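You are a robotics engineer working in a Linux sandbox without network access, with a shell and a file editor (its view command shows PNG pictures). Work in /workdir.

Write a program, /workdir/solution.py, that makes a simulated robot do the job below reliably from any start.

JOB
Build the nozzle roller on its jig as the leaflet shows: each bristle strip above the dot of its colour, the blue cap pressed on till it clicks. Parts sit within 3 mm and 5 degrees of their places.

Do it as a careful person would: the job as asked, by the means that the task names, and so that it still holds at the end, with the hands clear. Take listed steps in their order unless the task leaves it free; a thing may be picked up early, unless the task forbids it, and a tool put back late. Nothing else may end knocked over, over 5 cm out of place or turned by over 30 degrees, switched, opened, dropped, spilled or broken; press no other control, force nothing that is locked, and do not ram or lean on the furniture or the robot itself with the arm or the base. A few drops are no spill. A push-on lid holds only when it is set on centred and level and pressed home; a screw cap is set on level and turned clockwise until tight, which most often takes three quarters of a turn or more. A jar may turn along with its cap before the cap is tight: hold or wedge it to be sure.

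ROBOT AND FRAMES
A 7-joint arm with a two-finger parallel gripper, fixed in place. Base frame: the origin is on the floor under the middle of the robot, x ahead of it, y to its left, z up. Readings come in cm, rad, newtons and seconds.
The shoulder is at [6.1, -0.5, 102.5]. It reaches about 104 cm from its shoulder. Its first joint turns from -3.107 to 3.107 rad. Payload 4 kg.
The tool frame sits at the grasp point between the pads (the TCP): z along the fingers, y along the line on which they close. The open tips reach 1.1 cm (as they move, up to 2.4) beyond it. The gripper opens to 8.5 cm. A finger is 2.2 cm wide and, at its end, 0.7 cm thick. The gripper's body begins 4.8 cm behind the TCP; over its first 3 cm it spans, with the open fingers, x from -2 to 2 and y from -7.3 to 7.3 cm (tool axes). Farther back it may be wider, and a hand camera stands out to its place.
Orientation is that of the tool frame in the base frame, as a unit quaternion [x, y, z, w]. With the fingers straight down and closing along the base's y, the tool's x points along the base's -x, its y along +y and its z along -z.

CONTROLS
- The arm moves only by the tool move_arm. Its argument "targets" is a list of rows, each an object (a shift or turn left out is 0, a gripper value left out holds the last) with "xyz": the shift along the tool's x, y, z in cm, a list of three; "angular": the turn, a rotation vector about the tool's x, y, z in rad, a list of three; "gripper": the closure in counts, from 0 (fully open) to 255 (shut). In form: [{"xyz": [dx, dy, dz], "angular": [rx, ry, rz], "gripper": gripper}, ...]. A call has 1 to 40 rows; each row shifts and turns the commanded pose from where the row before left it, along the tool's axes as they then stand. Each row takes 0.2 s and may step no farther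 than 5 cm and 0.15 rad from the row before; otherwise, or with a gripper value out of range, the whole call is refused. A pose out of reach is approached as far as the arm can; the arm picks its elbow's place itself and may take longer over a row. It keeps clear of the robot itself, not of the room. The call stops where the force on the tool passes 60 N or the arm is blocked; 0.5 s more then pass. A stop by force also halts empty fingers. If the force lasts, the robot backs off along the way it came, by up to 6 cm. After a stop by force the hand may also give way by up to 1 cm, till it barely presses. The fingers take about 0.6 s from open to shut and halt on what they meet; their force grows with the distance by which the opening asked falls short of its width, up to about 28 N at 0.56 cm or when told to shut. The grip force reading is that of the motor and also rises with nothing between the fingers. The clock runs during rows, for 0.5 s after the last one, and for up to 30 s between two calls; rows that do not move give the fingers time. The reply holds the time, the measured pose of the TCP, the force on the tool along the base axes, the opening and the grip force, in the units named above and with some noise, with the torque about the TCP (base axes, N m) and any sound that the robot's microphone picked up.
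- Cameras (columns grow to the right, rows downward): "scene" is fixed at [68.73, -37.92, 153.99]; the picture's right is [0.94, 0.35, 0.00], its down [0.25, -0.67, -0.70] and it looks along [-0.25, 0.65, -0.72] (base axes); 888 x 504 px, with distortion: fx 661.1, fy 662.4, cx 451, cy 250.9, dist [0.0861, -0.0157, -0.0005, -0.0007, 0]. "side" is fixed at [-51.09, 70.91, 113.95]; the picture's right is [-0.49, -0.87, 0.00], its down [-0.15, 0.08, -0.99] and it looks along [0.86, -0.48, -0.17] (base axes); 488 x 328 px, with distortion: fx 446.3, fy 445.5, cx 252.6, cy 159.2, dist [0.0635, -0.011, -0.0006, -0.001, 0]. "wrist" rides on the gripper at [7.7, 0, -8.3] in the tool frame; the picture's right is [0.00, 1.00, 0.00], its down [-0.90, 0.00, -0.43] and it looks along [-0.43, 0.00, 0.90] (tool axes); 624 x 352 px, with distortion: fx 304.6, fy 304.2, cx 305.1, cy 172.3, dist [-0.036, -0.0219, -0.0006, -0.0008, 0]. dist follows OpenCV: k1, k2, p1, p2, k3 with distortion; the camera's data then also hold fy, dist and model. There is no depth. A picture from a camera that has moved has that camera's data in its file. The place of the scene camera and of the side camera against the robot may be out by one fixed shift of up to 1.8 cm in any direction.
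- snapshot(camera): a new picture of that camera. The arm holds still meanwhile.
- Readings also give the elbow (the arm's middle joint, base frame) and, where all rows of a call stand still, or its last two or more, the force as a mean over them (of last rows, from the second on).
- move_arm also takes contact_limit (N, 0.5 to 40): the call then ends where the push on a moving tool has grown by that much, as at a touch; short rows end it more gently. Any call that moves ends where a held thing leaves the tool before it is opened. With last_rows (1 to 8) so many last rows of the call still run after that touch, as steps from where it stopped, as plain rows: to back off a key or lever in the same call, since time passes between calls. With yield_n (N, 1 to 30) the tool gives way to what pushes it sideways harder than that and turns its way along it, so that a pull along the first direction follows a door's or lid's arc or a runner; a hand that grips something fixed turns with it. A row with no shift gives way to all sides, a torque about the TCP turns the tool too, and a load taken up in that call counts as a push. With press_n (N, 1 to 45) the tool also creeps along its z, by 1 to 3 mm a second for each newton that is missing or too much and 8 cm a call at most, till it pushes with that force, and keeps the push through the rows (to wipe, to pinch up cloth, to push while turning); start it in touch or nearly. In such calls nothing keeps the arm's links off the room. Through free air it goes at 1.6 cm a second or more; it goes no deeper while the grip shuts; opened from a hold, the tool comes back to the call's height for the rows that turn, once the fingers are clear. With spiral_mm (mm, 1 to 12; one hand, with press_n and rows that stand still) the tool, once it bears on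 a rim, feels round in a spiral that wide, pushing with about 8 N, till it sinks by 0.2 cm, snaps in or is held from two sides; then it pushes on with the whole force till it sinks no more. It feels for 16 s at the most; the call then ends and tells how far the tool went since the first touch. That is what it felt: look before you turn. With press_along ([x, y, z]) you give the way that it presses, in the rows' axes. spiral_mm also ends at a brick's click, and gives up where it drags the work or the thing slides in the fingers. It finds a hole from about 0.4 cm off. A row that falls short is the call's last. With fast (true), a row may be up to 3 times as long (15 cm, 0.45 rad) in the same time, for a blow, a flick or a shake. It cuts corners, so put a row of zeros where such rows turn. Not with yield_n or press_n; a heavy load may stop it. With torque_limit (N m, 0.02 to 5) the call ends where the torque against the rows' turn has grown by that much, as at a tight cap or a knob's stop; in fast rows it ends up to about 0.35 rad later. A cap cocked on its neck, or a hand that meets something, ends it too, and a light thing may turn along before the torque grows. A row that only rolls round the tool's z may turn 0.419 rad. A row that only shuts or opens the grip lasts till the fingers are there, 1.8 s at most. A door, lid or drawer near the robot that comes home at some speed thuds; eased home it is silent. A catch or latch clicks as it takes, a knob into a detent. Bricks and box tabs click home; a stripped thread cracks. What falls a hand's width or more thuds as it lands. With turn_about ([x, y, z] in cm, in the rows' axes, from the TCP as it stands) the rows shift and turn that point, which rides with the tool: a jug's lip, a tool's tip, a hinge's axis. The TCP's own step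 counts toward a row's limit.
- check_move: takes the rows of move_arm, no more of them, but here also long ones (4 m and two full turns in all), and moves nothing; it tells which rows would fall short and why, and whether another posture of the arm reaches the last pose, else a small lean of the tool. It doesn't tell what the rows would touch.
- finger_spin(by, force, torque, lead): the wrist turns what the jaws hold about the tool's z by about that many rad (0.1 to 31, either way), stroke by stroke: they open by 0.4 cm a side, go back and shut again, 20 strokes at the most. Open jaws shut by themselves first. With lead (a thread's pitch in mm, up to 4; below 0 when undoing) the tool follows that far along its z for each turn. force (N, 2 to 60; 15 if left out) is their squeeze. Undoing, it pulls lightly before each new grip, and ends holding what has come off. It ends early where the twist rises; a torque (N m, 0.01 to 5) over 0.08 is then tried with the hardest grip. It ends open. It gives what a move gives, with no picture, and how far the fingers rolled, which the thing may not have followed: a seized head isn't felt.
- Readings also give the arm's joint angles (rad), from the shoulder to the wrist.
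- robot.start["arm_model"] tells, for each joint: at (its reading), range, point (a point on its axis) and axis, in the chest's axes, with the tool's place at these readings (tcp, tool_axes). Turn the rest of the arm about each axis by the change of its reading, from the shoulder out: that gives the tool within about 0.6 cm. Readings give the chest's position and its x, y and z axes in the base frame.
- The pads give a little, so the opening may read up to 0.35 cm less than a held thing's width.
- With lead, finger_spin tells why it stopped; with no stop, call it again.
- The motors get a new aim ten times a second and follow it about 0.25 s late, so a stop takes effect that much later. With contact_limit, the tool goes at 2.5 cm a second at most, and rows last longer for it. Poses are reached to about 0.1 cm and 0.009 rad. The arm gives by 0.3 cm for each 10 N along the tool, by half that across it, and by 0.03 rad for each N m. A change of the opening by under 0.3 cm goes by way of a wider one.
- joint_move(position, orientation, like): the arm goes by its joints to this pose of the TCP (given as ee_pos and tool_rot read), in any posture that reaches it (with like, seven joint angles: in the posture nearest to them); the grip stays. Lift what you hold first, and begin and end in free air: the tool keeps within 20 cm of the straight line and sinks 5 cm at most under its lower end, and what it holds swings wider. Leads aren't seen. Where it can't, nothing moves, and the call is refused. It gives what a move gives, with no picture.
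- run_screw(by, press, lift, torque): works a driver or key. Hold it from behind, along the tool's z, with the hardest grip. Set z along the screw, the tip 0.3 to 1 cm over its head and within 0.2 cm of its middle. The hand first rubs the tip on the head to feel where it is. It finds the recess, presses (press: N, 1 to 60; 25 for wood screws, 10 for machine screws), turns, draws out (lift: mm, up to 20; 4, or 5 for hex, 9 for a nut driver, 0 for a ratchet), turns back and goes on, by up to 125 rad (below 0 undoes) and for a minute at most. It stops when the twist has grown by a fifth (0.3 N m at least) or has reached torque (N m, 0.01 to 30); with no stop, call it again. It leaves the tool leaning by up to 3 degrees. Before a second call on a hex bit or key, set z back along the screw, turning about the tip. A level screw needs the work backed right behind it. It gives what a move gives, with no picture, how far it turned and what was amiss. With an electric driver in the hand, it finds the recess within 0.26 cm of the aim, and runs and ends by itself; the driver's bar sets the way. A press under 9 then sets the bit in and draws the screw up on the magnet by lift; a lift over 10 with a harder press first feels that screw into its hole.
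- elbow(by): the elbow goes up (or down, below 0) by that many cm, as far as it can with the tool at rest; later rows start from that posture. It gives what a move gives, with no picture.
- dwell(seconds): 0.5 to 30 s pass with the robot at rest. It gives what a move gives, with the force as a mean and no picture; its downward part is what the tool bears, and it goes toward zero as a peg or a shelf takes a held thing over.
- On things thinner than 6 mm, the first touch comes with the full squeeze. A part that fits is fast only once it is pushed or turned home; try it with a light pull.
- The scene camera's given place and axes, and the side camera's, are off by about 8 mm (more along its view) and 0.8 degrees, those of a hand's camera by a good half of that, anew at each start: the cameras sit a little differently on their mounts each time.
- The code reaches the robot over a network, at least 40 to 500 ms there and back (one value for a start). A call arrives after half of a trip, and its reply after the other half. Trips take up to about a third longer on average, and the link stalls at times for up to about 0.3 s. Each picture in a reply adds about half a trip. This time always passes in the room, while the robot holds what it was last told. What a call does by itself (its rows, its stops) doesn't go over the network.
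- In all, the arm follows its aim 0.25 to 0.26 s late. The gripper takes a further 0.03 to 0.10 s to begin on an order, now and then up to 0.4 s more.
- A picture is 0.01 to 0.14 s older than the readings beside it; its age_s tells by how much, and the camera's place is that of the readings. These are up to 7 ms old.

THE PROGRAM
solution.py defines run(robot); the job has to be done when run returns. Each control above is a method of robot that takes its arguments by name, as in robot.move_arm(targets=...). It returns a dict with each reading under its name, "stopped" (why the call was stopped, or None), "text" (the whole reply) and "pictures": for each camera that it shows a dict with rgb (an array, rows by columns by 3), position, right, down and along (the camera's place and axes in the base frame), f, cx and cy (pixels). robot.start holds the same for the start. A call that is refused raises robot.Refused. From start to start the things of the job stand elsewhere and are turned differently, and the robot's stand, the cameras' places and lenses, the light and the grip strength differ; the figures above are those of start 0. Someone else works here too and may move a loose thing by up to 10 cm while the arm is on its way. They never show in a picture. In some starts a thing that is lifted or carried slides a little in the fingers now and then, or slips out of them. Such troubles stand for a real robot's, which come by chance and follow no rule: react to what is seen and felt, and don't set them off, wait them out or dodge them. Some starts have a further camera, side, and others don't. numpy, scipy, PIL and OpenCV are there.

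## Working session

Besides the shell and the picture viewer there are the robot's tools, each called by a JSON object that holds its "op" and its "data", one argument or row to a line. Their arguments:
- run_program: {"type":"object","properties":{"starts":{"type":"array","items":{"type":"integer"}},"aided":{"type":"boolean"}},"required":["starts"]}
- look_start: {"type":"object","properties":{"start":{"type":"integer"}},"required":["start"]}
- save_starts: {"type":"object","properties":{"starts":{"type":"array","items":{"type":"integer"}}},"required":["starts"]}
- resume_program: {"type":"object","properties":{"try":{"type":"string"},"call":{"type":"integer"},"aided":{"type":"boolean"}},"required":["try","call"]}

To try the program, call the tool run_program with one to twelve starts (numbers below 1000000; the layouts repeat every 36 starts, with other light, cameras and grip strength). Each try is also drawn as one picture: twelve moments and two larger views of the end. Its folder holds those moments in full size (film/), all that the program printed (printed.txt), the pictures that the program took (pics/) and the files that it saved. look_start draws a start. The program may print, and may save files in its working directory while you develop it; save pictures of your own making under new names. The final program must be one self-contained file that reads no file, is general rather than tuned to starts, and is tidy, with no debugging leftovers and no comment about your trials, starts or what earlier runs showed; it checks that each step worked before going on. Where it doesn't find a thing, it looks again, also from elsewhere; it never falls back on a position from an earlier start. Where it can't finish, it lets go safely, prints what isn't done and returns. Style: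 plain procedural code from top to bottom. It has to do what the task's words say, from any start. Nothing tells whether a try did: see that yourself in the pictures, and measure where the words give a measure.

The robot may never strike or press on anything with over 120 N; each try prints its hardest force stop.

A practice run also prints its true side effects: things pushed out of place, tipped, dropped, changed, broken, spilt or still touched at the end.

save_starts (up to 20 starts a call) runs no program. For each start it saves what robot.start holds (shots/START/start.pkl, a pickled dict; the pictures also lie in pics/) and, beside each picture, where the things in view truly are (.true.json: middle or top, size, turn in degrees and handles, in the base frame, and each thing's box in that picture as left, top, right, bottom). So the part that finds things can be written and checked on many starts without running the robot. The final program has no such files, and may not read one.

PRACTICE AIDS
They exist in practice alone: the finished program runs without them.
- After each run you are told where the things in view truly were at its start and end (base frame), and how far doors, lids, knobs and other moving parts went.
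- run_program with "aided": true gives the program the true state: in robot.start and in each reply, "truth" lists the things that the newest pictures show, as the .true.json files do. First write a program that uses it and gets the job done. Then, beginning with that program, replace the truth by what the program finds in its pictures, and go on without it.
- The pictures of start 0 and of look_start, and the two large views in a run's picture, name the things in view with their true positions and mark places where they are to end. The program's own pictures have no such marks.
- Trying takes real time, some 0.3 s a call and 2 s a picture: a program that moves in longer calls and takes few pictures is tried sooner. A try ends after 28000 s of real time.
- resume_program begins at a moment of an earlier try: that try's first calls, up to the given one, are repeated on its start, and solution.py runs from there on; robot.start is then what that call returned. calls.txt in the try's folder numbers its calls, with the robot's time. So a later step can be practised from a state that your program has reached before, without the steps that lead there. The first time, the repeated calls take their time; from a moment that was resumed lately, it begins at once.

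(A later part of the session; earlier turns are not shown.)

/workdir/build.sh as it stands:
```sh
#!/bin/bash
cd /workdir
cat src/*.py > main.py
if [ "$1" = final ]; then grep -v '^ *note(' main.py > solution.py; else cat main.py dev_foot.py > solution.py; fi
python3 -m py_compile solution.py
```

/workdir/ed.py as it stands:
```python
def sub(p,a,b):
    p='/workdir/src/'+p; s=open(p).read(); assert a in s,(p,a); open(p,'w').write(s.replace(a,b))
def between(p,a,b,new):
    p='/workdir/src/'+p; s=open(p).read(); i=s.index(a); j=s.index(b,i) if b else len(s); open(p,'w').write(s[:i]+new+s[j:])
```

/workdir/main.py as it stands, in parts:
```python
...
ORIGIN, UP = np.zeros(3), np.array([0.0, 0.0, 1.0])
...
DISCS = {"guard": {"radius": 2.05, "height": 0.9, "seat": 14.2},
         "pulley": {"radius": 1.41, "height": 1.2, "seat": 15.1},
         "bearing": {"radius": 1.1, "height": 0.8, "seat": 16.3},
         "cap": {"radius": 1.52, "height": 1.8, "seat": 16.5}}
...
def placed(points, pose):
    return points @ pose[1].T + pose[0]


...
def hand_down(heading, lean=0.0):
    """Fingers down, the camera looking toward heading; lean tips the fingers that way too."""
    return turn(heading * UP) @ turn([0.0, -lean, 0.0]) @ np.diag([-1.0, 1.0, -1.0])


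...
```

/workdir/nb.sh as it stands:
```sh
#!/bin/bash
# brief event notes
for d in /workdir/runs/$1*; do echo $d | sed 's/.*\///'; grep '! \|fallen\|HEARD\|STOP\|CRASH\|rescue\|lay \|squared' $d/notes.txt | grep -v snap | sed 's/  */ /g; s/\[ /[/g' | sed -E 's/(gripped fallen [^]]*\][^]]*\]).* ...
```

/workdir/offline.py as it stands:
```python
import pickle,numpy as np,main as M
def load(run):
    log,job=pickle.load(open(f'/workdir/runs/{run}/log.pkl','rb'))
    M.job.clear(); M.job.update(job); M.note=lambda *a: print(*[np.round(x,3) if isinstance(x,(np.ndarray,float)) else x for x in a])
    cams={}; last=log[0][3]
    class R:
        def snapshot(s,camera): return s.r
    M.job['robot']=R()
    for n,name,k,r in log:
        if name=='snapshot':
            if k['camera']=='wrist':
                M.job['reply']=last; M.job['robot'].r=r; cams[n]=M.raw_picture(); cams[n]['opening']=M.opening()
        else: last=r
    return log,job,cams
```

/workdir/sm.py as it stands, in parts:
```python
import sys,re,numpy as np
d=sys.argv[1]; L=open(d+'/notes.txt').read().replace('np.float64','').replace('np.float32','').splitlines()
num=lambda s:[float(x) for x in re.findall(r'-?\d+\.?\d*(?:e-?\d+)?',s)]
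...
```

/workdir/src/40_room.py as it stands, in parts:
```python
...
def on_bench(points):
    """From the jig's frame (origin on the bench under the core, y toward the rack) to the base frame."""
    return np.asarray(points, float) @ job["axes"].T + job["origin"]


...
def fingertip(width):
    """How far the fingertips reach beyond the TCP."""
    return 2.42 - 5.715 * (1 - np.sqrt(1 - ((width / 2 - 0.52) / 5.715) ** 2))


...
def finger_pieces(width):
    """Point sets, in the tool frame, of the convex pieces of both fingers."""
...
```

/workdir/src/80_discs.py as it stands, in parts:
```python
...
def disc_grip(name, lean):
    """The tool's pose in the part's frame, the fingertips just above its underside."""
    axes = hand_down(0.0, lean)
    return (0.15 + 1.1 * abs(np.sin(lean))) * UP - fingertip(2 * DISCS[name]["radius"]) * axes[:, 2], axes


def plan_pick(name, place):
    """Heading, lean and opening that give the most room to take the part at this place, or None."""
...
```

{"op": "run_program", "data": {
  "starts": [200,201,202,203,204,205,206,207,208,209,210,211]
}}

```text
start 200: the program ran to its end; ended at 657 s after 305 calls; force stops 0; side effects: none; picture: runs/038_start200/film.png
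truly, at the start (base frame, cm): yellow bristle strip middle [37.8, 27.2, 78.5], turned -45.0 degrees; green bristle strip middle [44.9, 34.3, 78.5], turned -45.0 degrees; yellow bristle strip middle [48.4, 37.8, 78.5], turned -45.0 degrees; green bristle strip middle [41.4, 30.8, 78.5], turned -45.0 degrees; red thread guard middle [66.5, 23.6, 72.4], turned -24.0 degrees; white toothed pulley middle [55.4, 38.5, 72.6], turned 46.0 degrees; sealed bearing middle [56.6, 14.0, 72.4], turned -19.0 degrees; blue bearing cap middle [41.9, 18.3, 72.9], turned 58.0 degrees; electric cross screwdriver middle [34.6, 61.5, 87.9], turned -45.0 degrees
truly, at the end (base frame, cm): yellow bristle strip middle [54.4, 27.7, 80.2], turned 134.0 degrees; green bristle strip middle [54.3, 24.7, 80.2], turned -136.0 degrees; yellow bristle strip middle [57.4, 24.7, 80.2], turned -45.0 degrees; green bristle strip middle [57.3, 27.7, 80.2], turned 45.0 degrees; red thread guard middle [55.9, 26.2, 86.6], turned 6.0 degrees; white toothed pulley middle [55.9, 26.2, 87.7], turned 45.0 degrees; sealed bearing middle [55.9, 26.2, 88.7], turned 9.0 degrees; blue bearing cap middle [55.9, 26.2, 89.4], turned 77.0 degrees; leaflet middle [70.0, 40.8, 86.8], turned -45.0 degrees; red scrap tray middle [30.3, 41.6, 73.2], turned -45.0 degrees; electric cross screwdriver middle [34.6, 61.5, 87.9], turned -45.0 degrees
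truly, parts that move: way bar (green end pushed in: it drives in; red: o slides from -5 (shut) to 5 (open) mm: -5 at the start, -5 to -5 on the way, -5 at the end; electric cross screwdriver shaft turns from 0 (shut) to 360 (open) degrees: 0 at the start, 0 to 0 on the way, 0 at the end
The roller is built.

start 201: the program ran to its end; ended at 602 s after 275 calls; force stops 0; side effects: none; picture: runs/038_start201/film.png
truly, at the start (base frame, cm): yellow bristle strip middle [34.3, 30.8, 78.5], turned -45.0 degrees; green bristle strip middle [41.4, 37.8, 78.5], turned -45.0 degrees; yellow bristle strip middle [44.9, 41.4, 78.5], turned -45.0 degrees; green bristle strip middle [37.8, 34.3, 78.5], turned -45.0 degrees; red thread guard middle [39.7, 18.2, 72.4], turned 166.0 degrees; white toothed pulley middle [46.9, 21.9, 72.6], turned -61.0 degrees; sealed bearing middle [62.4, 25.8, 72.4], turned 42.0 degrees; blue bearing cap middle [61.5, 19.1, 72.9], turned -12.0 degrees
truly, at the end (base frame, cm): yellow bristle strip middle [50.9, 31.3, 80.2], turned 134.0 degrees; green bristle strip middle [50.8, 28.2, 80.1], turned -136.0 degrees; yellow bristle strip middle [53.8, 28.3, 80.2], turned -46.0 degrees; green bristle strip middle [53.8, 31.2, 80.2], turned 45.0 degrees; red thread guard middle [52.3, 29.7, 86.6], turned 140.0 degrees; white toothed pulley middle [52.4, 29.7, 87.7], turned -41.0 degrees; sealed bearing middle [52.3, 29.7, 88.7], turned 56.0 degrees; blue bearing cap middle [52.3, 29.7, 89.4], turned 6.0 degrees; leaflet middle [63.0, 44.1, 86.8], turned -49.0 degrees; red scrap tray middle [26.7, 45.1, 73.2], turned -45.0 degrees; electric cross screwdriver middle [31.0, 65.0, 87.9], turned -45.0 degrees
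truly, parts that move: way bar (green end pushed in: it drives in; red: o slides from -5 (shut) to 5 (open) mm: -5 at the start, -5 to -5 on the way, -5 at the end; electric cross screwdriver shaft turns from 0 (shut) to 360 (open) degrees: 0 at the start, 0 to 0 on the way, 0 at the end
The roller is built.

start 202: the program ran to its end; ended at 620 s after 308 calls; force stops 0; side effects: none; picture: runs/038_start202/film.png
truly, at the start (base frame, cm): yellow bristle strip middle [44.9, 27.2, 78.5], turned -45.0 degrees; green bristle strip middle [52.0, 34.3, 78.5], turned -45.0 degrees; yellow bristle strip middle [55.5, 37.8, 78.5], turned -45.0 degrees; green bristle strip middle [48.4, 30.8, 78.5], turned -45.0 degrees; red thread guard middle [38.5, 22.4, 72.4], turned -11.0 degrees; white toothed pulley middle [58.4, 2.8, 72.6], turned 86.0 degrees; sealed bearing middle [60.9, 7.4, 72.4], turned -41.0 degrees; blue bearing cap middle [64.8, 13.3, 72.9], turned -19.0 degrees; electric cross screwdriver middle [41.6, 61.5, 87.9], turned -45.0 degrees; red belt middle [22.6, 45.9, 74.1], turned -45.0 degrees; red scrap tray middle [37.3, 41.6, 73.2], turned -45.0 degrees; way bar (green end pushed in: it drives in; red: o middle [42.0, 61.8, 82.8], slid to -0.5 (shut -0.5, open 0.5); electric cross screwdriver shaft middle [41.6, 61.4, 77.5], turned to 0.0 degrees (shut 0.0, open 360.0)
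truly, at the end (base frame, cm): yellow bristle strip middle [61.4, 27.6, 80.2], turned 137.0 degrees; green bristle strip middle [61.5, 24.7, 80.2], turned -135.0 degrees; yellow bristle strip middle [64.4, 24.6, 80.2], turned -47.0 degrees; green bristle strip middle [64.4, 27.6, 80.2], turned 45.0 degrees; red thread guard middle [63.0, 26.2, 86.6], turned -5.0 degrees; white toothed pulley middle [62.9, 26.2, 87.7], turned 117.0 degrees; sealed bearing middle [62.9, 26.2, 88.7], turned -6.0 degrees; blue bearing cap middle [62.9, 26.2, 89.4], turned 23.0 degrees; leaflet middle [70.9, 44.1, 86.8], turned -44.0 degrees; red scrap tray middle [37.3, 41.6, 73.2], turned -45.0 degrees; electric cross screwdriver middle [41.6, 61.5, 87.9], turned -45.0 degrees
truly, parts that move: way bar (green end pushed in: it drives in; red: o slides from -5 (shut) to 5 (open) mm: -5 at the start, -5 to -5 on the way, -5 at the end; electric cross screwdriver shaft turns from 0 (shut) to 360 (open) degrees: 0 at the start, 0 to 0 on the way, 0 at the end
The roller is built.

start 203: the program ran to its end; ended at 574 s after 270 calls; force stops 0; side effects: none; picture: runs/038_start203/film.png
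truly, at the start (base frame, cm): yellow bristle strip middle [34.3, 23.7, 78.5], turned -45.0 degrees; green bristle strip middle [41.4, 30.8, 78.5], turned -45.0 degrees; yellow bristle strip middle [44.9, 34.3, 78.5], turned -45.0 degrees; green bristle strip middle [37.8, 27.2, 78.5], turned -45.0 degrees; red thread guard middle [35.5, 33.0, 72.4], turned 142.0 degrees; white toothed pulley middle [57.2, 9.5, 72.6], turned -51.0 degrees; sealed bearing middle [41.7, 19.6, 72.4], turned -130.0 degrees; blue bearing cap middle [52.9, 1.4, 72.9], turned 15.0 degrees; leaflet middle [65.7, 36.0, 86.8], turned -47.0 degrees
truly, at the end (base frame, cm): yellow bristle strip middle [50.8, 24.1, 80.2], turned 135.0 degrees; green bristle strip middle [50.8, 21.2, 80.2], turned -136.0 degrees; yellow bristle strip middle [53.8, 21.2, 80.2], turned -45.0 degrees; green bristle strip middle [53.8, 24.1, 80.2], turned 45.0 degrees; red thread guard middle [52.3, 22.6, 86.6], turned 91.0 degrees; white toothed pulley middle [52.3, 22.7, 87.7], turned -31.0 degrees; sealed bearing middle [52.3, 22.6, 88.7], turned -164.0 degrees; blue bearing cap middle [52.3, 22.6, 89.4], turned 44.0 degrees; leaflet middle [65.7, 36.0, 86.8], turned -47.0 degrees; red scrap tray middle [26.7, 38.0, 73.2], turned -45.0 degrees; electric cross screwdriver middle [31.0, 57.9, 87.9], turned -45.0 degrees
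truly, parts that move: way bar (green end pushed in: it drives in; red: o slides from -5 (shut) to 5 (open) mm: -5 at the start, -5 to -5 on the way, -5 at the end; electric cross screwdriver shaft turns from 0 (shut) to 360 (open) degrees: 0 at the start, 0 to 0 on the way, 0 at the end
The roller is built.

start 204: the program ran to its end; ended at 548 s after 269 calls; force stops 0; side effects: none; picture: runs/038_start204/film.png
truly, at the start (base frame, cm): yellow bristle strip middle [52.0, 20.2, 78.5], turned -45.0 degrees; green bristle strip middle [59.0, 27.2, 78.5], turned -45.0 degrees; yellow bristle strip middle [62.6, 30.8, 78.5], turned -45.0 degrees; green bristle strip middle [55.5, 23.7, 78.5], turned -45.0 degrees; red thread guard middle [60.6, 10.2, 72.4], turned 30.0 degrees; white toothed pulley middle [64.4, 23.7, 72.6], turned -153.0 degrees; sealed bearing middle [68.5, 31.9, 72.4], turned -2.0 degrees; blue bearing cap middle [73.7, 9.3, 72.9], turned -43.0 degrees; red belt middle [29.6, 38.8, 74.1], turned -45.0 degrees; electric cross screwdriver middle [48.7, 54.4, 87.9], turned -45.0 degrees
truly, at the end (base frame, cm): yellow bristle strip middle [68.5, 20.6, 80.2], turned 135.0 degrees; green bristle strip middle [68.5, 17.7, 80.2], turned -135.0 degrees; yellow bristle strip middle [71.5, 17.6, 80.1], turned -46.0 degrees; green bristle strip middle [71.5, 20.6, 80.1], turned 45.0 degrees; red thread guard middle [70.0, 19.1, 86.6], turned -30.0 degrees; white toothed pulley middle [70.0, 19.1, 87.7], turned -170.0 degrees; sealed bearing middle [70.0, 19.1, 88.7], turned -101.0 degrees; blue bearing cap middle [70.0, 19.1, 89.4], turned -23.0 degrees; leaflet middle [82.0, 34.9, 86.8], turned -45.0 degrees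; red scrap tray middle [44.4, 34.5, 73.2], turned -45.0 degrees; electric cross screwdriver middle [48.7, 54.4, 87.9], turned -45.0 degrees
truly, parts that move: way bar (green end pushed in: it drives in; red: o slides from -5 (shut) to 5 (open) mm: -5 at the start, -5 to -5 on the way, -5 at the end; electric cross screwdriver shaft turns from 0 (shut) to 360 (open) degrees: 0 at the start, 0 to 0 on the way, 0 at the end
The roller is built.

start 205: the program ran to its end; ended at 586 s after 296 calls; force stops 0; side effects: none; picture: runs/038_start205/film.png
truly, at the start (base frame, cm): yellow bristle strip middle [48.4, 23.7, 78.5], turned -45.0 degrees; green bristle strip middle [55.5, 30.8, 78.5], turned -45.0 degrees; yellow bristle strip middle [59.1, 34.3, 78.5], turned -45.0 degrees; green bristle strip middle [52.0, 27.2, 78.5], turned -45.0 degrees; red thread guard middle [59.7, 4.7, 72.4], turned 139.0 degrees; white toothed pulley middle [61.0, 13.3, 72.6], turned -103.0 degrees; sealed bearing middle [55.5, 15.3, 72.4], turned -27.0 degrees; blue bearing cap middle [67.7, 11.1, 72.9], turned 99.0 degrees
truly, at the end (base frame, cm): yellow bristle strip middle [65.0, 24.1, 80.2], turned 135.0 degrees; green bristle strip middle [65.0, 21.1, 80.1], turned -134.0 degrees; yellow bristle strip middle [68.0, 21.2, 80.1], turned -45.0 degrees; green bristle strip middle [68.0, 24.1, 80.2], turned 45.0 degrees; red thread guard middle [66.5, 22.7, 86.6], turned 168.0 degrees; white toothed pulley middle [66.5, 22.6, 87.7], turned -83.0 degrees; sealed bearing middle [66.5, 22.6, 88.7], turned -11.0 degrees; blue bearing cap middle [66.5, 22.6, 89.4], turned 117.0 degrees; leaflet middle [71.7, 36.1, 86.8], turned -45.0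 degrees; red scrap tray middle [40.9, 38.0, 73.2], turned -45.0 degrees; electric cross screwdriver middle [45.2, 57.9, 87.9], turned -45.0 degrees
truly, parts that move: way bar (green end pushed in: it drives in; red: o slides from -5 (shut) to 5 (open) mm: -5 at the start, -5 to -5 on the way, -5 at the end; electric cross screwdriver shaft turns from 0 (shut) to 360 (open) degrees: 0 at the start, 0 to 0 on the way, 0 at the end
The roller is built.

start 206: the program ran to its end; ended at 700 s after 300 calls; force stops 0; side effects: none; picture: runs/038_start206/film.png
truly, at the start (base frame, cm): yellow bristle strip middle [37.8, 27.2, 78.5], turned -45.0 degrees; green bristle strip middle [44.9, 34.3, 78.5], turned -45.0 degrees; yellow bristle strip middle [48.4, 37.8, 78.5], turned -45.0 degrees; green bristle strip middle [41.4, 30.8, 78.5], turned -45.0 degrees; red thread guard middle [40.8, 20.1, 72.4], turned -4.0 degrees; white toothed pulley middle [64.8, 13.2, 72.6], turned 139.0 degrees; sealed bearing middle [54.4, 15.5, 72.4], turned 173.0 degrees; blue bearing cap middle [50.5, 6.7, 72.9], turned -2.0 degrees; red belt middle [15.5, 45.9, 74.1], turned -45.0 degrees; electric cross screwdriver middle [34.6, 61.5, 87.9], turned -45.0 degrees
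truly, at the end (base frame, cm): yellow bristle strip middle [54.4, 27.7, 80.2], turned 135.0 degrees; green bristle strip middle [54.4, 24.7, 80.2], turned -135.0 degrees; yellow bristle strip middle [57.3, 24.6, 80.2], turned -47.0 degrees; green bristle strip middle [57.3, 27.7, 80.2], turned 45.0 degrees; red thread guard middle [55.8, 26.2, 86.6], turned -3.0 degrees; white toothed pulley middle [55.9, 26.2, 87.7], turned 165.0 degrees; sealed bearing middle [55.9, 26.1, 88.7], turned -138.0 degrees; blue bearing cap middle [55.9, 26.2, 89.4], turned 45.0 degrees; leaflet middle [67.8, 38.4, 86.8], turned -42.0 degrees; red scrap tray middle [30.3, 41.6, 73.2], turned -45.0 degrees; electric cross screwdriver middle [34.6, 61.5, 87.9], turned -45.0 degrees
truly, parts that move: way bar (green end pushed in: it drives in; red: o slides from -5 (shut) to 5 (open) mm: -5 at the start, -5 to -5 on the way, -5 at the end; electric cross screwdriver shaft turns from 0 (shut) to 360 (open) degrees: 0 at the start, 0 to 0 on the way, 0 at the end
The roller is built.

start 207: the program ran to its end; ended at 539 s after 266 calls; force stops 0; side effects: none; picture: runs/038_start207/film.png
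truly, at the start (base frame, cm): yellow bristle strip middle [41.4, 23.7, 78.5], turned -45.0 degrees; green bristle strip middle [48.4, 30.8, 78.5], turned -45.0 degrees; yellow bristle strip middle [52.0, 34.3, 78.5], turned -45.0 degrees; green bristle strip middle [44.9, 27.2, 78.5], turned -45.0 degrees; red thread guard middle [63.1, 30.6, 72.4], turned 16.0 degrees; white toothed pulley middle [67.4, 1.5, 72.6], turned -150.0 degrees; sealed bearing middle [54.1, 12.8, 72.4], turned -6.0 degrees; blue bearing cap middle [46.1, 15.0, 72.9], turned -53.0 degrees
truly, at the end (base frame, cm): yellow bristle strip middle [57.9, 24.1, 80.2], turned 137.0 degrees; green bristle strip middle [57.9, 21.1, 80.1], turned -134.0 degrees; yellow bristle strip middle [60.9, 21.2, 80.2], turned -46.0 degrees; green bristle strip middle [60.9, 24.1, 80.1], turned 44.0 degrees; red thread guard middle [59.4, 22.7, 86.6], turned -33.0 degrees; white toothed pulley middle [59.4, 22.6, 87.7], turned -135.0 degrees; sealed bearing middle [59.4, 22.7, 88.7], turned -5.0 degrees; blue bearing cap middle [59.4, 22.6, 89.4], turned -53.0 degrees; leaflet middle [71.7, 36.7, 86.8], turned -45.0 degrees; red scrap tray middle [33.8, 38.0, 73.2], turned -45.0 degrees; electric cross screwdriver middle [38.1, 57.9, 87.9], turned -45.0 degrees
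truly, parts that move: way bar (green end pushed in: it drives in; red: o slides from -5 (shut) to 5 (open) mm: -5 at the start, -5 to -5 on the way, -5 at the end; electric cross screwdriver shaft turns from 0 (shut) to 360 (open) degrees: 0 at the start, 0 to 0 on the way, 0 at the end
The roller is built.

start 208: the program ran to its end; ended at 739 s after 309 calls; force stops 0; side effects: none; picture: runs/038_start208/film.png
truly, at the start (base frame, cm): yellow bristle strip middle [37.8, 20.2, 78.5], turned -45.0 degrees; green bristle strip middle [44.9, 27.2, 78.5], turned -45.0 degrees; yellow bristle strip middle [48.4, 30.8, 78.5], turned -45.0 degrees; green bristle strip middle [41.4, 23.7, 78.5], turned -45.0 degrees; red thread guard middle [59.7, -0.6, 72.4], turned 174.0 degrees; white toothed pulley middle [56.1, 31.9, 72.6], turned -89.0 degrees; sealed bearing middle [48.1, 24.1, 72.4], turned 26.0 degrees; blue bearing cap middle [66.8, 3.5, 72.9], turned 71.0 degrees; red scrap tray middle [30.3, 34.5, 73.2], turned -45.0 degrees; electric cross screwdriver middle [34.6, 54.4, 87.9], turned -45.0 degrees
truly, at the end (base frame, cm): yellow bristle strip middle [54.3, 20.6, 80.1], turned 136.0 degrees; green bristle strip middle [54.3, 17.6, 80.2], turned -135.0 degrees; yellow bristle strip middle [57.3, 17.6, 80.2], turned -45.0 degrees; green bristle strip middle [57.4, 20.6, 80.2], turned 45.0 degrees; red thread guard middle [55.9, 19.1, 86.6], turned -175.0 degrees; white toothed pulley middle [55.9, 19.1, 87.7], turned -66.0 degrees; blue bearing cap middle [55.9, 19.1, 89.4], turned 85.0 degrees; leaflet middle [68.9, 33.7, 86.8], turned -44.0 degrees; red scrap tray middle [30.3, 34.5, 73.2], turned -45.0 degrees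; electric cross screwdriver middle [34.6, 54.4, 87.9], turned -45.0 degrees
truly, parts that move: way bar (green end pushed in: it drives in; red: o slides from -5 (shut) to 5 (open) mm: -5 at the start, -5 to -5 on the way, -5 at the end; electric cross screwdriver shaft turns from 0 (shut) to 360 (open) degrees: 0 at the start, 0 to 0 on the way, 0 at the end
The roller is built.

start 209: the program ran to its end; ended at 835 s after 340 calls; force stops 0; side effects: none; picture: runs/038_start209/film.png
truly, at the start (base frame, cm): yellow bristle strip middle [41.4, 30.8, 78.5], turned -45.0 degrees; green bristle strip middle [48.4, 37.8, 78.5], turned -45.0 degrees; yellow bristle strip middle [52.0, 41.4, 78.5], turned -45.0 degrees; green bristle strip middle [44.9, 34.3, 78.5], turned -45.0 degrees; red thread guard middle [47.0, 19.9, 72.4], turned -57.0 degrees; white toothed pulley middle [72.5, 19.7, 72.6], turned -90.0 degrees; sealed bearing middle [62.3, 19.5, 72.4], turned 90.0 degrees; blue bearing cap middle [56.8, 6.8, 72.9], turned -105.0 degrees
truly, at the end (base frame, cm): yellow bristle strip middle [57.9, 31.3, 80.2], turned 133.0 degrees; green bristle strip middle [57.9, 28.2, 80.2], turned -135.0 degrees; yellow bristle strip middle [60.9, 28.3, 80.1], turned -44.0 degrees; green bristle strip middle [60.9, 31.2, 80.2], turned 45.0 degrees; red thread guard middle [59.4, 29.7, 86.6], turned -66.0 degrees; white toothed pulley middle [59.4, 29.7, 87.7], turned -84.0 degrees; sealed bearing middle [59.4, 29.7, 88.7], turned 122.0 degrees; blue bearing cap middle [59.4, 29.7, 89.4], turned -64.0 degrees; leaflet middle [69.1, 44.8, 86.8], turned -40.0 degrees; red scrap tray middle [33.8, 45.1, 73.2], turned -45.0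 degrees; electric cross screwdriver middle [38.1, 65.0, 87.9], turned -45.0 degrees
truly, parts that move: way bar (green end pushed in: it drives in; red: o slides from -5 (shut) to 5 (open) mm: -5 at the start, -5 to -5 on the way, -5 at the end; electric cross screwdriver shaft turns from 0 (shut) to 360 (open) degrees: 0 at the start, 0 to 0 on the way, 0 at the end
The roller is built.

start 210: the program ran to its end; ended at 566 s after 268 calls; force stops 0; side effects: none; picture: runs/038_start210/film.png
truly, at the start (base frame, cm): yellow bristle strip middle [41.4, 23.7, 78.5], turned -45.0 degrees; green bristle strip middle [48.4, 30.8, 78.5], turned -45.0 degrees; yellow bristle strip middle [52.0, 34.3, 78.5], turned -45.0 degrees; green bristle strip middle [44.9, 27.2, 78.5], turned -45.0 degrees; red thread guard middle [46.6, 12.7, 72.4], turned 130.0 degrees; white toothed pulley middle [60.8, 37.2, 72.6], turned -27.0 degrees; sealed bearing middle [45.0, 37.6, 72.4], turned 48.0 degrees; blue bearing cap middle [68.2, 28.1, 72.9], turned -18.0 degrees; red scrap tray middle [33.8, 38.0, 73.2], turned -45.0 degrees; electric cross screwdriver middle [38.1, 57.9, 87.9], turned -45.0 degrees; red belt middle [19.0, 42.4, 74.1], turned -45.0 degrees
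truly, at the end (base frame, cm): yellow bristle strip middle [57.9, 24.1, 80.2], turned 136.0 degrees; green bristle strip middle [57.9, 21.2, 80.2], turned -135.0 degrees; yellow bristle strip middle [60.8, 21.1, 80.2], turned -47.0 degrees; green bristle strip middle [60.8, 24.2, 80.2], turned 46.0 degrees; red thread guard middle [59.4, 22.6, 86.6], turned 120.0 degrees; white toothed pulley middle [59.4, 22.6, 87.7], turned -11.0 degrees; sealed bearing middle [59.4, 22.6, 88.7], turned 55.0 degrees; blue bearing cap middle [59.4, 22.6, 89.4], turned 6.0 degrees; leaflet middle [73.6, 37.2, 86.8], turned -45.0 degrees; red scrap tray middle [33.8, 38.0, 73.2], turned -45.0 degrees; electric cross screwdriver middle [38.1, 57.9, 87.9], turned -45.0 degrees
truly, parts that move: way bar (green end pushed in: it drives in; red: o slides from -5 (shut) to 5 (open) mm: -5 at the start, -5 to -5 on the way, -5 at the end; electric cross screwdriver shaft turns from 0 (shut) to 360 (open) degrees: 0 at the start, 0 to 0 on the way, 0 at the end
The roller is built.

start 211: the program ran to its end; ended at 1059 s after 470 calls; force stops 0; side effects: none; picture: runs/038_start211/film.png
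truly, at the start (base frame, cm): yellow bristle strip middle [48.4, 47.0, 78.5], turned -135.0 degrees; green bristle strip middle [55.5, 39.9, 78.5], turned -135.0 degrees; yellow bristle strip middle [59.0, 36.4, 78.5], turned -135.0 degrees; green bristle strip middle [52.0, 43.5, 78.5], turned -135.0 degrees; red thread guard middle [31.2, 32.6, 72.4], turned 90.0 degrees; white toothed pulley middle [38.4, 24.3, 72.6], turned 95.0 degrees; sealed bearing middle [45.5, 3.8, 72.4], turned -108.0 degrees; blue bearing cap middle [23.0, 31.8, 72.9], turned -24.0 degrees; leaflet middle [63.5, 22.7, 86.8], turned -141.0 degrees
truly, at the end (base frame, cm): yellow bristle strip middle [48.8, 30.5, 80.1], turned 47.0 degrees; green bristle strip middle [45.9, 30.4, 80.2], turned 136.0 degrees; yellow bristle strip middle [45.9, 27.5, 80.2], turned -135.0 degrees; green bristle strip middle [48.9, 27.5, 80.2], turned -45.0 degrees; red thread guard middle [47.4, 29.0, 86.6], turned 115.0 degrees; white toothed pulley middle [47.4, 29.0, 87.7], turned 132.0 degrees; sealed bearing middle [47.4, 29.0, 88.7], turned -124.0 degrees; blue bearing cap middle [47.4, 29.0, 89.4], turned -55.0 degrees; leaflet middle [63.5, 22.7, 86.8], turned -141.0 degrees; red scrap tray middle [62.8, 54.6, 73.2], turned -135.0 degrees; electric cross screwdriver middle [82.7, 50.3, 87.9], turned -135.0 degrees
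truly, parts that move: way bar (green end pushed in: it drives in; red: o slides from -5 (shut) to 5 (open) mm: -5 at the start, -5 to -5 on the way, -5 at the end; electric cross screwdriver shaft turns from 0 (shut) to 360 (open) degrees: 0 at the start, 0 to 0 on the way, 0 at the end
The roller is built.
```

```bash
cd /workdir; ./nb.sh 038 | grep -v squared
```

```text
038_start200
144 STOP stopped in row 16: the held thing left the tool [-0.5 -2.6 22.4]
144 HEARD thud
151 ! disc lost guard
170 ! inspected guard 0.90 [5.16 -8.87 0.45 ] [0. 0. 1.]
038_start201
038_start202
222 ! inspected bearing 0.92 [-8.54 -16.71 0.4 ] [0. 0. 1.]
038_start203
038_start204
038_start205
160 ! inspected guard 0.95 [-19.91 -12.56 0.45 ] [0. 0. 1.]
038_start206
188 ! inspected pulley 0.84 [4.66 -9.92 0.6 ] [0. 0. 1.]
038_start207
038_start208
196 STOP stopped in row 11: the held thing left the tool [-1.9 8.9 21.7]
196 HEARD thud
204 ! disc lost bearing
223 ! inspected bearing 0.78 [-2.09 8.95 0.4 ] [0. 0. 1.]
038_start209
81 STOP stopped in row 6: the held thing left the tool [-7.1 12.5 17.1]
89 ! strip not in 0
111 fallen 0.90 0.00 [-6.98 13.46 6.53] [-0.00 0.00 -1. ] -0.00
111 rescue 0. 0.42 1.3 True [1.7 -0. 12.91] [-0.00 0.00 -1. ]
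117 gripped fallen 0.4 [-0.4, -0.1, 0.0] [-0.01 0.04 -0.04]
255 ! inspected bearing 0.92 [-9.46 -14.03 0.4 ] [0. 0. 1.]
038_start210
038_start211
197 STOP stopped in row 1: the held thing left the tool [15.9 -20. 4.9]
206 ! disc lost bearing
230 ! inspected bearing 0.88 [15.61 -17.78 0.4 ] [0. 0. 1.]
262 ! inspected bearing 0.93 [15.92 -17.46 0.4 ] [0. 0. 1.]
273 STOP stopped in row 1: the held thing left the tool [15.6 -18.1 4.8]
282 ! disc lost bearing
304 ! inspected bearing 0.86 [16.04 -17.34 0.4 ] [0. 0. 1.]
312 STOP stopped in row 3: the held thing left the tool [15.6 -18.2 3.2]
336 ! inspected bearing 0.33 [7.74 34.77 0.4 ] [0. 0. 1.]
362 ! inspected bearing 0.3 [12.62 34.91 1.1 ] [-0.49 0.86 0. ]
385 ! inspected bearing 0.90 [16.28 -17.04 0.4 ] [0. 0. 1.]
```

View /workdir/runs/038_start208/film.png

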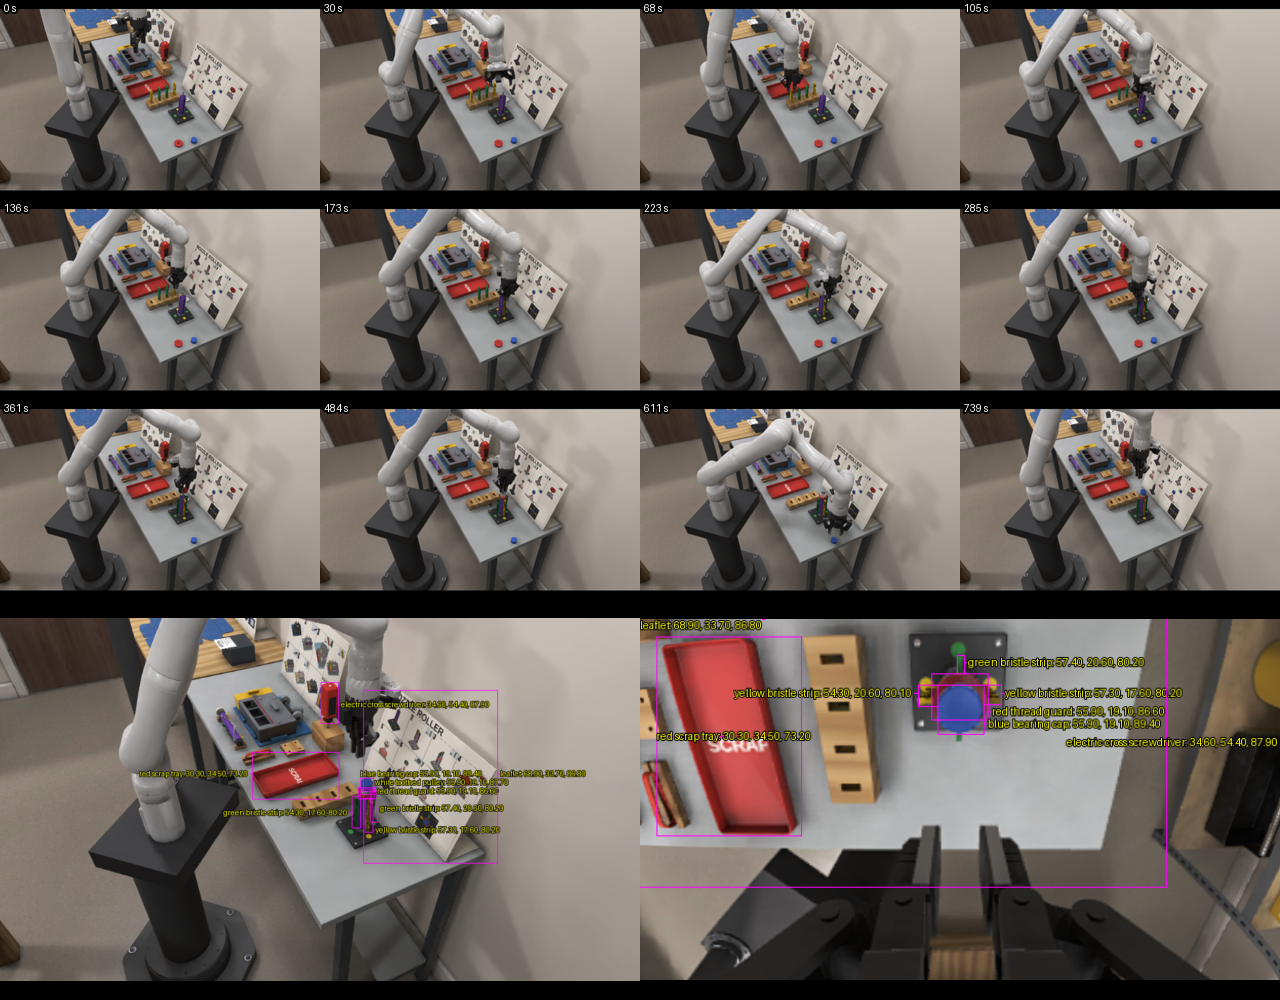

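```bash
cd /workdir && awk -F'[][ ]+' '$2>=186 && $2<=410' runs/038_start211/notes.txt | grep -v 'discs' | sed 's/  */ /g; s/\[ /[/g' | sed -E 's/([0-9]\.[0-9][0-9])[0-9]+/\1/g; s/np.float64//g' | cut -c1-150; cat u53.py | head -20
```

```text
[186 352s] felt [0.18 0.09 0.00] [-0.6, 0.3, 0.1]
[187 353s] plan bearing [16.24 -18.7 0. ] ((2.90), ((0.17), (0.34), 3.6))
[190 365s] disc fit bearing 0.92 0.77 [-0.32 -0.46 0.00] [-0. -0. 0.]
[190 365s] disc fit bearing 0.92 0.77 [0.06 0. 0.00] [-0. -0. 0.]
[195 373s] gripped 2.08 [-0.4, -0.2, 3.8] [-0.12 0.04 0.17 ]
[197 374s] STOP stopped in row 1: the held thing left the tool [15.9 -20. 4.9]
[206 404s] ! disc lost bearing
[230 471s] ! inspected bearing 0.88 [15.61 -17.78 0.4 ] [0. 0. 1.]
[230 471s] plan bearing [15.61 -17.78 0. ] ((2.55), ((0.34), (0.34), 3.6))
[230 471s] plan bearing [15.61 -17.78 0. ] ((2.55), ((0.34), (0.34), 3.6))
[233 483s] disc fit bearing 0.93 0.75 [0.11 -0.1 0.00] [-0. -0. -0.]
[233 483s] disc fit bearing 0.93 0.77 [0.06 0.02 0. ] [-0. -0. 0.]
[233 483s] disc fit bearing 0.21 0.08 [-0.54 0.24 -0. ] [0. -0. -0.]
[238 491s] gripped 0.01 [0.2, -3.2, 10.7] [-0.02 -0.21 0.48 ]
[262 558s] ! inspected bearing 0.93 [15.92 -17.46 0.4 ] [0. 0. 1.]
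[262 558s] plan bearing [15.92 -17.46 0. ] ((3.49), ((0.34), (0.34), 3.6))
[262 558s] plan bearing [15.92 -17.46 0. ] ((3.49), ((0.34), (0.34), 3.6))
[266 585s] disc fit bearing 0.93 0.75 [-0.00 -0.08 0. ] [-0. -0. 0.]
[266 585s] disc fit bearing 0.94 0.77 [0.04 0.04 -0. ] [-0. 0. -0.]
[266 585s] disc fit bearing 0.17 0.12 [-0.55 0.58 -0. ] [0. -0. 0.]
[271 593s] gripped 2.17 [-0.1, -0.4, 0.8] [-0.00 0.13 0.03 ]
[273 594s] STOP stopped in row 1: the held thing left the tool [15.6 -18.1 4.8]
[282 626s] ! disc lost bearing
[304 690s] ! inspected bearing 0.86 [16.04 -17.34 0.4 ] [0. 0. 1.]
[304 690s] plan bearing [16.04 -17.34 0. ] ((3.66), ((0.34), (0.34), 3.6))
[304 690s] plan bearing [16.04 -17.34 0. ] ((3.66), ((0.34), (0.34), 3.6))
[307 704s] disc fit bearing 0.91 0.64 [-0.05 0.05 0.00] [-0. -0. 0.]
[307 704s] disc fit bearing 0.91 0.64 [0.07 0.03 0.00] [-0. -0. 0.]
[307 704s] disc fit bearing 0.19 0.06 [-0.44 0.41 -0. ] [-0. -0. -0.]
[312 710s] STOP stopped in row 3: the held thing left the tool [15.6 -18.2 3.2]
[312 711s] gripped 0.01 [-0.7, -0.3, 0.2] [-0.08 -0.05 0.43 ]
[336 775s] ! inspected bearing 0.33 [7.74 34.77 0.4 ] [0. 0. 1.]
[362 839s] ! inspected bearing 0.3 [12.62 34.91 1.1 ] [-0.49 0.86 0. ]
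[385 895s] ! inspected bearing 0.90 [16.28 -17.04 0.4 ] [0. 0. 1.]
[385 895s] plan bearing [16.28 -17.04 0. ] ((4.38), ((0.34), (0.34), 3.6))
[385 895s] plan bearing [16.28 -17.04 0. ] ((4.38), ((0.34), (0.34), 3.6))
[388 905s] disc fit bearing 0.92 0.75 [0.07 -0.13 0. ] [-0. -0. 0.]
[388 905s] disc fit bearing 0.92 0.75 [0.10 -0.05 0. ] [-0. -0. 0.]
[388 905s] disc fit bearing 0.15 0.04 [-0.29 -0.24 0. ] [0. -0. -0.]
[393 913s] gripped 2.13 [0.0, -0.3, -0.6] [-0.06 -0.06 0.03 ]
[396 922s] disc fit bearing 0.84 0.70 [0.16 0.08 -0.00] [-0. -0.00 0. ]
[401 928s] depth 0.28 [0.11 -0.02 -0.28 ] [2. -0.9 -0.7]
[402 939s] spiral [0.14 -0.02 -1.76]
[403 940s] slid -0.07 [-2.4, 0.1, 6.4] 2.1
[410 950s] felt [-0.05 -0.07 0.02] [-0.2, 0.4, 1.2]
from offline import *
import sys
run,a,b=sys.argv[1],int(sys.argv[2]),int(sys.argv[3])
log,job=pickle.load(open(f'/workdir/runs/{run}/log.pkl','rb'))
M.job.clear(); M.job.update(job)
for n,name,kw,r in log[a:b+1]:
    if name!='move_arm': print(n,name); continue
    M.job['reply']=r; p=M.tool_pose()
    pts=M.in_jig(M.placed(M.hand_points(M.opening()),p))
    near=min(job['blocks'],key=lambda k:M.distances(pts,set(job['blocks'])-{k}).min())
    print(n,len(kw['targets']),{a:np.round(b,2).tolist() for a,b in kw.items() if a!='targets'},M.in_jig(p[0]).round(1),'z',(p[1][:,2]@job['axes']).round(2),'y',(p[1][:,1]@job['axes']).round(2),(np.array(r['ft_force'])@job['axes']).round(0),r['grip_width'],near,M.distances(pts).min().round(1),(r['stopped'] or '')[:30],r.get('heard',''))
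```

```bash
cd /workdir && for r in "191 197" "234 238" "267 273" "308 312" "389 394"; do python3 u53.py 038_start211 $r | sed 's/  */ /g; s/\[ /[/g'| cut -c1-170; echo; done
```

```text
191 1 {} [15.9 -20. 8.8] z [0.19 0.29 -0.94] y [-0.82 0.58 0.01] [0. -0. -0.] 3.59 wall 1.0 
192 4 {} [16. -19.8 4.7] z [0.19 0.28 -0.94] y [-0.82 0.58 0.01] [0. 0. -1.] 3.59 wall 0.9 
193 5 {'contact_limit': 4} [15.8 -19.8 3.7] z [0.19 0.29 -0.94] y [-0.82 0.57 0.01] [0. -1. -0.] 3.59 wall 1.2 
194 5 {'contact_limit': 4} [15.8 -19.9 2.9] z [0.19 0.29 -0.94] y [-0.82 0.57 0.01] [0. -1. 0.] 3.59 wall 1.1 
195 3 {} [15.8 -19.9 2.9] z [0.2 0.29 -0.94] y [-0.82 0.58 0.01] [-0. -0. 4.] 2.08 wall 1.2 
196 2 {} [15.8 -20. 4.8] z [0.19 0.29 -0.94] y [-0.82 0.57 0.01] [1. 0. 1.] 2.08 wall 1.2 
197 39 {} [15.9 -20. 4.9] z [0.19 0.29 -0.94] y [-0.82 0.57 0.01] [0. 1. 0.] 0.0 wall 1.4 stopped in row 1: the held thi 

234 1 {} [15.4 -18.6 8.8] z [0.15 0.31 -0.94] y [-0.9 0.43 0. ] [1. -1. 0.] 3.57 wall 1.0 
235 4 {} [15.5 -18.4 4.6] z [0.15 0.31 -0.94] y [-0.9 0.43 0. ] [0. 1. -0.] 3.57 wall 0.9 
236 5 {'contact_limit': 4} [15.4 -18.4 3.6] z [0.15 0.31 -0.94] y [-0.9 0.43 0. ] [0. 1. 0.] 3.57 wall 1.0 
237 4 {'contact_limit': 4} [15.3 -18.5 2.8] z [0.15 0.31 -0.94] y [-0.9 0.43 0. ] [-0. -0. 0.] 3.57 wall 1.1 
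238 3 {} [15.5 -18.6 3.3] z [0.15 0.31 -0.94] y [-0.9 0.43 -0. ] [2. -2. 11.] 0.01 wall 1.3 

267 1 {} [15.6 -18.2 8.9] z [0.14 0.31 -0.94] y [-0.91 0.42 0. ] [-2. -1. -0.] 3.63 wall 0.8 
268 4 {} [15.7 -18.4 4.6] z [0.14 0.31 -0.94] y [-0.91 0.42 0. ] [-0. 1. 0.] 3.63 wall 0.7 
269 5 {'contact_limit': 4} [15.7 -18.2 3.8] z [0.14 0.31 -0.94] y [-0.91 0.42 0. ] [-0. -1. -0.] 3.63 wall 0.7 
270 5 {'contact_limit': 4} [15.6 -18.2 2.8] z [0.14 0.31 -0.94] y [-0.91 0.42 0. ] [1. 0. 1.] 3.63 wall 0.8 
271 3 {} [15.6 -18.2 2.8] z [0.14 0.31 -0.94] y [-0.91 0.42 0. ] [0. -0. 1.] 2.17 wall 1.0 
272 2 {} [15.6 -18.1 4.8] z [0.14 0.31 -0.94] y [-0.91 0.42 0. ] [-0. -1. 0.] 1.11 wall 1.1 
273 34 {} [15.6 -18.1 4.8] z [0.14 0.31 -0.94] y [-0.91 0.42 0. ] [0. -1. -0.] 0.01 wall 1.2 stopped in row 1: the held thi 

308 1 {} [15.7 -18.2 8.9] z [0.15 0.31 -0.94] y [-0.91 0.42 -0. ] [0. 1. 0.] 3.64 wall 0.8 
309 4 {} [15.7 -18.1 4.4] z [0.15 0.31 -0.94] y [-0.91 0.42 -0. ] [1. -1. -0.] 3.64 wall 0.7 
310 4 {'contact_limit': 4} [15.6 -18.1 3.6] z [0.15 0.31 -0.94] y [-0.91 0.42 -0. ] [-0. -1. -0.] 3.64 wall 0.8 
311 4 {'contact_limit': 4} [15.6 -18.3 2.9] z [0.15 0.31 -0.94] y [-0.91 0.42 -0. ] [0. -1. 0.] 3.64 wall 0.8 
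312 3 {} [15.6 -18.2 3.2] z [0.15 0.31 -0.94] y [-0.91 0.43 -0. ] [-0. -1. 0.] 0.01 wall 1.2 stopped in row 3: the held thi 

389 1 {} [16.1 -17.8 8.9] z [0.14 0.31 -0.94] y [-0.91 0.42 0.01] [1. 1. -0.] 3.67 wall 0.3 
390 4 {} [16.1 -17.8 4.5] z [0.14 0.31 -0.94] y [-0.91 0.42 0.01] [-0. 1. -0.] 3.67 wall 0.3 
391 4 {'contact_limit': 4} [16.1 -17.9 3.7] z [0.14 0.31 -0.94] y [-0.91 0.42 0.01] [0. -1. 0.] 3.67 wall 0.3 
392 5 {'contact_limit': 4} [16.1 -17.9 2.8] z [0.14 0.31 -0.94] y [-0.91 0.42 0.01] [1. 0. 0.] 3.67 wall 0.2 
393 3 {} [16.1 -17.9 2.8] z [0.14 0.31 -0.94] y [-0.91 0.42 0.01] [0. -0. -1.] 2.13 wall 0.4 
394 2 {} [16.1 -17.9 4.9] z [0.14 0.31 -0.94] y [-0.91 0.42 0.01] [0. 0. -0.] 2.13 wall 0.4 
```

```bash
cd /workdir && cat > u57.py <<'EOF'
from offline import *
import sys,glob
M.note=lambda *a:None
old=M.disc_grip
def new(name, lean):
    axes, along = M.hand_down(0.0, lean), 1.6*np.sin(lean)
    return (0.12 + (1.1-abs(along)) * abs(np.sin(lean))) * M.UP - along*axes[:,0] - M.fingertip(2 * M.DISCS[name]["radius"]) * axes[:, 2], axes
for run in ['038_start211','038_start205','038_start204']:
    log,job=pickle.load(open(f'/workdir/runs/{run}/log.pkl','rb'))
    M.job.clear(); M.job.update(job)
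    for k in list(job['blocks']):
        if k in M.DISCS: del job['blocks'][k]
    for p in [(16.24,-18.7),(16.3,-17),(14,-17),(12,-20),(7,-8),(7,9),(7.5,0),(-3,9),(4,19)]:
        out=[]
        for f in (old,new):
            M.disc_grip=f; r=M.plan_pick('bearing',M.on_bench([*p,0])); out.append(r and np.round([np.degrees(r[0]),np.degrees(r[1]),r[2]],1).tolist())
        print(run[-3:],p,out)
EOF
python3 u57.py; grep -h '^.*plan ' runs/03[458]*/notes.txt | sed 's/np.float64//g' | python3 -c "
import sys,re,collections
c=collections.Counter()
for l in sys.stdin:
    m=re.search(r'plan (\w+).*\(\(\S+\), \((\S+)\), ',l.split('((',1)[0]+l.split('), ',1)[1]) if '((' in l and 'None' not in l and '! no' not in l else None
    if m: c[m.group(1),round(abs(float(m.group(2)))*57.3)]+=1
print(sorted(c.items()))"
```

```text
211 (16.24, -18.7) [[10.0, 20.0, 3.6], [10.0, 20.0, 3.6]]
211 (16.3, -17) [[20.0, 20.0, 3.6], [20.0, 20.0, 3.6]]
211 (14, -17) [[50.0, 20.0, 3.6], [50.0, 25.0, 3.6]]
211 (12, -20) [[80.0, 5.0, 3.6], [80.0, 5.0, 3.6]]
211 (7, -8) [[-50.0, 10.0, 3.6], None]
211 (7, 9) [[-50.0, 0.0, 3.6], [-70.0, 5.0, 3.6]]
211 (7.5, 0) [None, None]
211 (-3, 9) [[-140.0, 0.0, 3.6], [-140.0, 0.0, 3.6]]
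211 (4, 19) [[-140.0, 0.0, 3.6], [-140.0, 0.0, 3.6]]
205 (16.24, -18.7) [None, None]
205 (16.3, -17) [None, None]
205 (14, -17) [None, None]
205 (12, -20) [None, None]
205 (7, -8) [None, None]
205 (7, 9) [None, None]
205 (7.5, 0) [None, None]
205 (-3, 9) [[-50.0, 0.0, 3.6], [-50.0, 0.0, 3.6]]
205 (4, 19) [None, None]
204 (16.24, -18.7) [None, None]
204 (16.3, -17) [None, None]
204 (14, -17) [None, None]
204 (12, -20) [None, None]
204 (7, -8) [[-150.0, -10.0, 3.6], [-150.0, -10.0, 3.6]]
204 (7, 9) [[160.0, 0.0, 3.6], [160.0, 0.0, 3.6]]
204 (7.5, 0) [None, None]
204 (-3, 9) [[-50.0, 0.0, 3.6], [-50.0, 0.0, 3.6]]
204 (4, 19) [[-50.0, 5.0, 3.6], [-50.0, 5.0, 3.6]]
[(('bearing', 0), 41), (('bearing', 5), 1), (('bearing', 20), 10), (('cap', 0), 27), (('cap', 5), 3), (('cap', 10), 1), (('cap', 15), 1), (('guard', 0), 29), (('guard', 5), 5), (('pulley', 0), 29), (('pulley', 5), 5), (('pulley', 10), 1), (('pulley', 15), 1)]
```

```bash
cd /workdir && cat > p.py <<'EOF'
from ed import sub, between
between('80_discs.py', 'def disc_grip(name, lean):', 'def plan_pick', '''def disc_grip(name, lean):
    """The tool's pose in the part's frame, the fingertips just above its underside.

    Leaning fingers take a thin part near their lower corner, so that the pads reach below its middle.
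    """
    axes, tilt = hand_down(0.0, lean), abs(np.sin(lean))
    from_corner = min(1.1, (0.42 * DISCS[name]["height"] - 0.15) / max(tilt, 0.01))
    contact = np.array([np.sign(lean) * (1.1 - from_corner), 0, fingertip(2 * DISCS[name]["radius"])])
    return (0.15 + from_corner * tilt) * UP - axes @ contact, axes


''')
EOF
python3 p.py && ./build.sh && python3 - <<'EOF'
import sys; sys.path.insert(0,'/workdir')
from offline import *
for n in M.DISCS:
    for l in (-25,-10,0,10,20,25):
        g=M.disc_grip(n,np.radians(l)); w=2*M.DISCS[n]['radius']
        pts=M.placed(np.vstack(M.finger_pieces(w)),g)
        print(n,l,g[0].round(2),pts[:,2].min().round(2),end=' | ')
    print()
EOF
```

```text
guard -25 [0.43 0.   2.62] 0.15 | guard -10 [0.38 0.   2.52] 0.15 | guard 0 [0.   0.   2.36] 0.15 | guard 10 [-0.38  0.    2.52] 0.15 | guard 20 [-0.35  0.    2.6 ] 0.15 | guard 25 [-0.43  0.    2.62] 0.15 | 
pulley -25 [0.76 0.   2.74] 0.15 | pulley -10 [0.41 0.   2.66] 0.15 | pulley 0 [0.  0.  2.5] 0.15 | pulley 10 [-0.41  0.    2.66] 0.15 | pulley 20 [-0.74  0.    2.73] 0.15 | pulley 25 [-0.76  0.    2.74] 0.15 | 
bearing -25 [0.41 0.   2.78] 0.15 | bearing -10 [0.39 0.   2.7 ] 0.15 | bearing 0 [0.   0.   2.54] 0.15 | bearing 10 [-0.39  0.    2.7 ] 0.15 | bearing 20 [-0.29  0.    2.77] 0.15 | bearing 25 [-0.41  0.    2.78] 0.15 | 
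cap -25 [0.99 0.   2.73] 0.15 | cap -10 [0.4  0.   2.64] 0.15 | cap 0 [0.   0.   2.48] 0.15 | cap 10 [-0.4   0.    2.64] 0.15 | cap 20 [-0.8   0.    2.72] 0.15 | cap 25 [-0.99  0.    2.73] 0.15 | 
```

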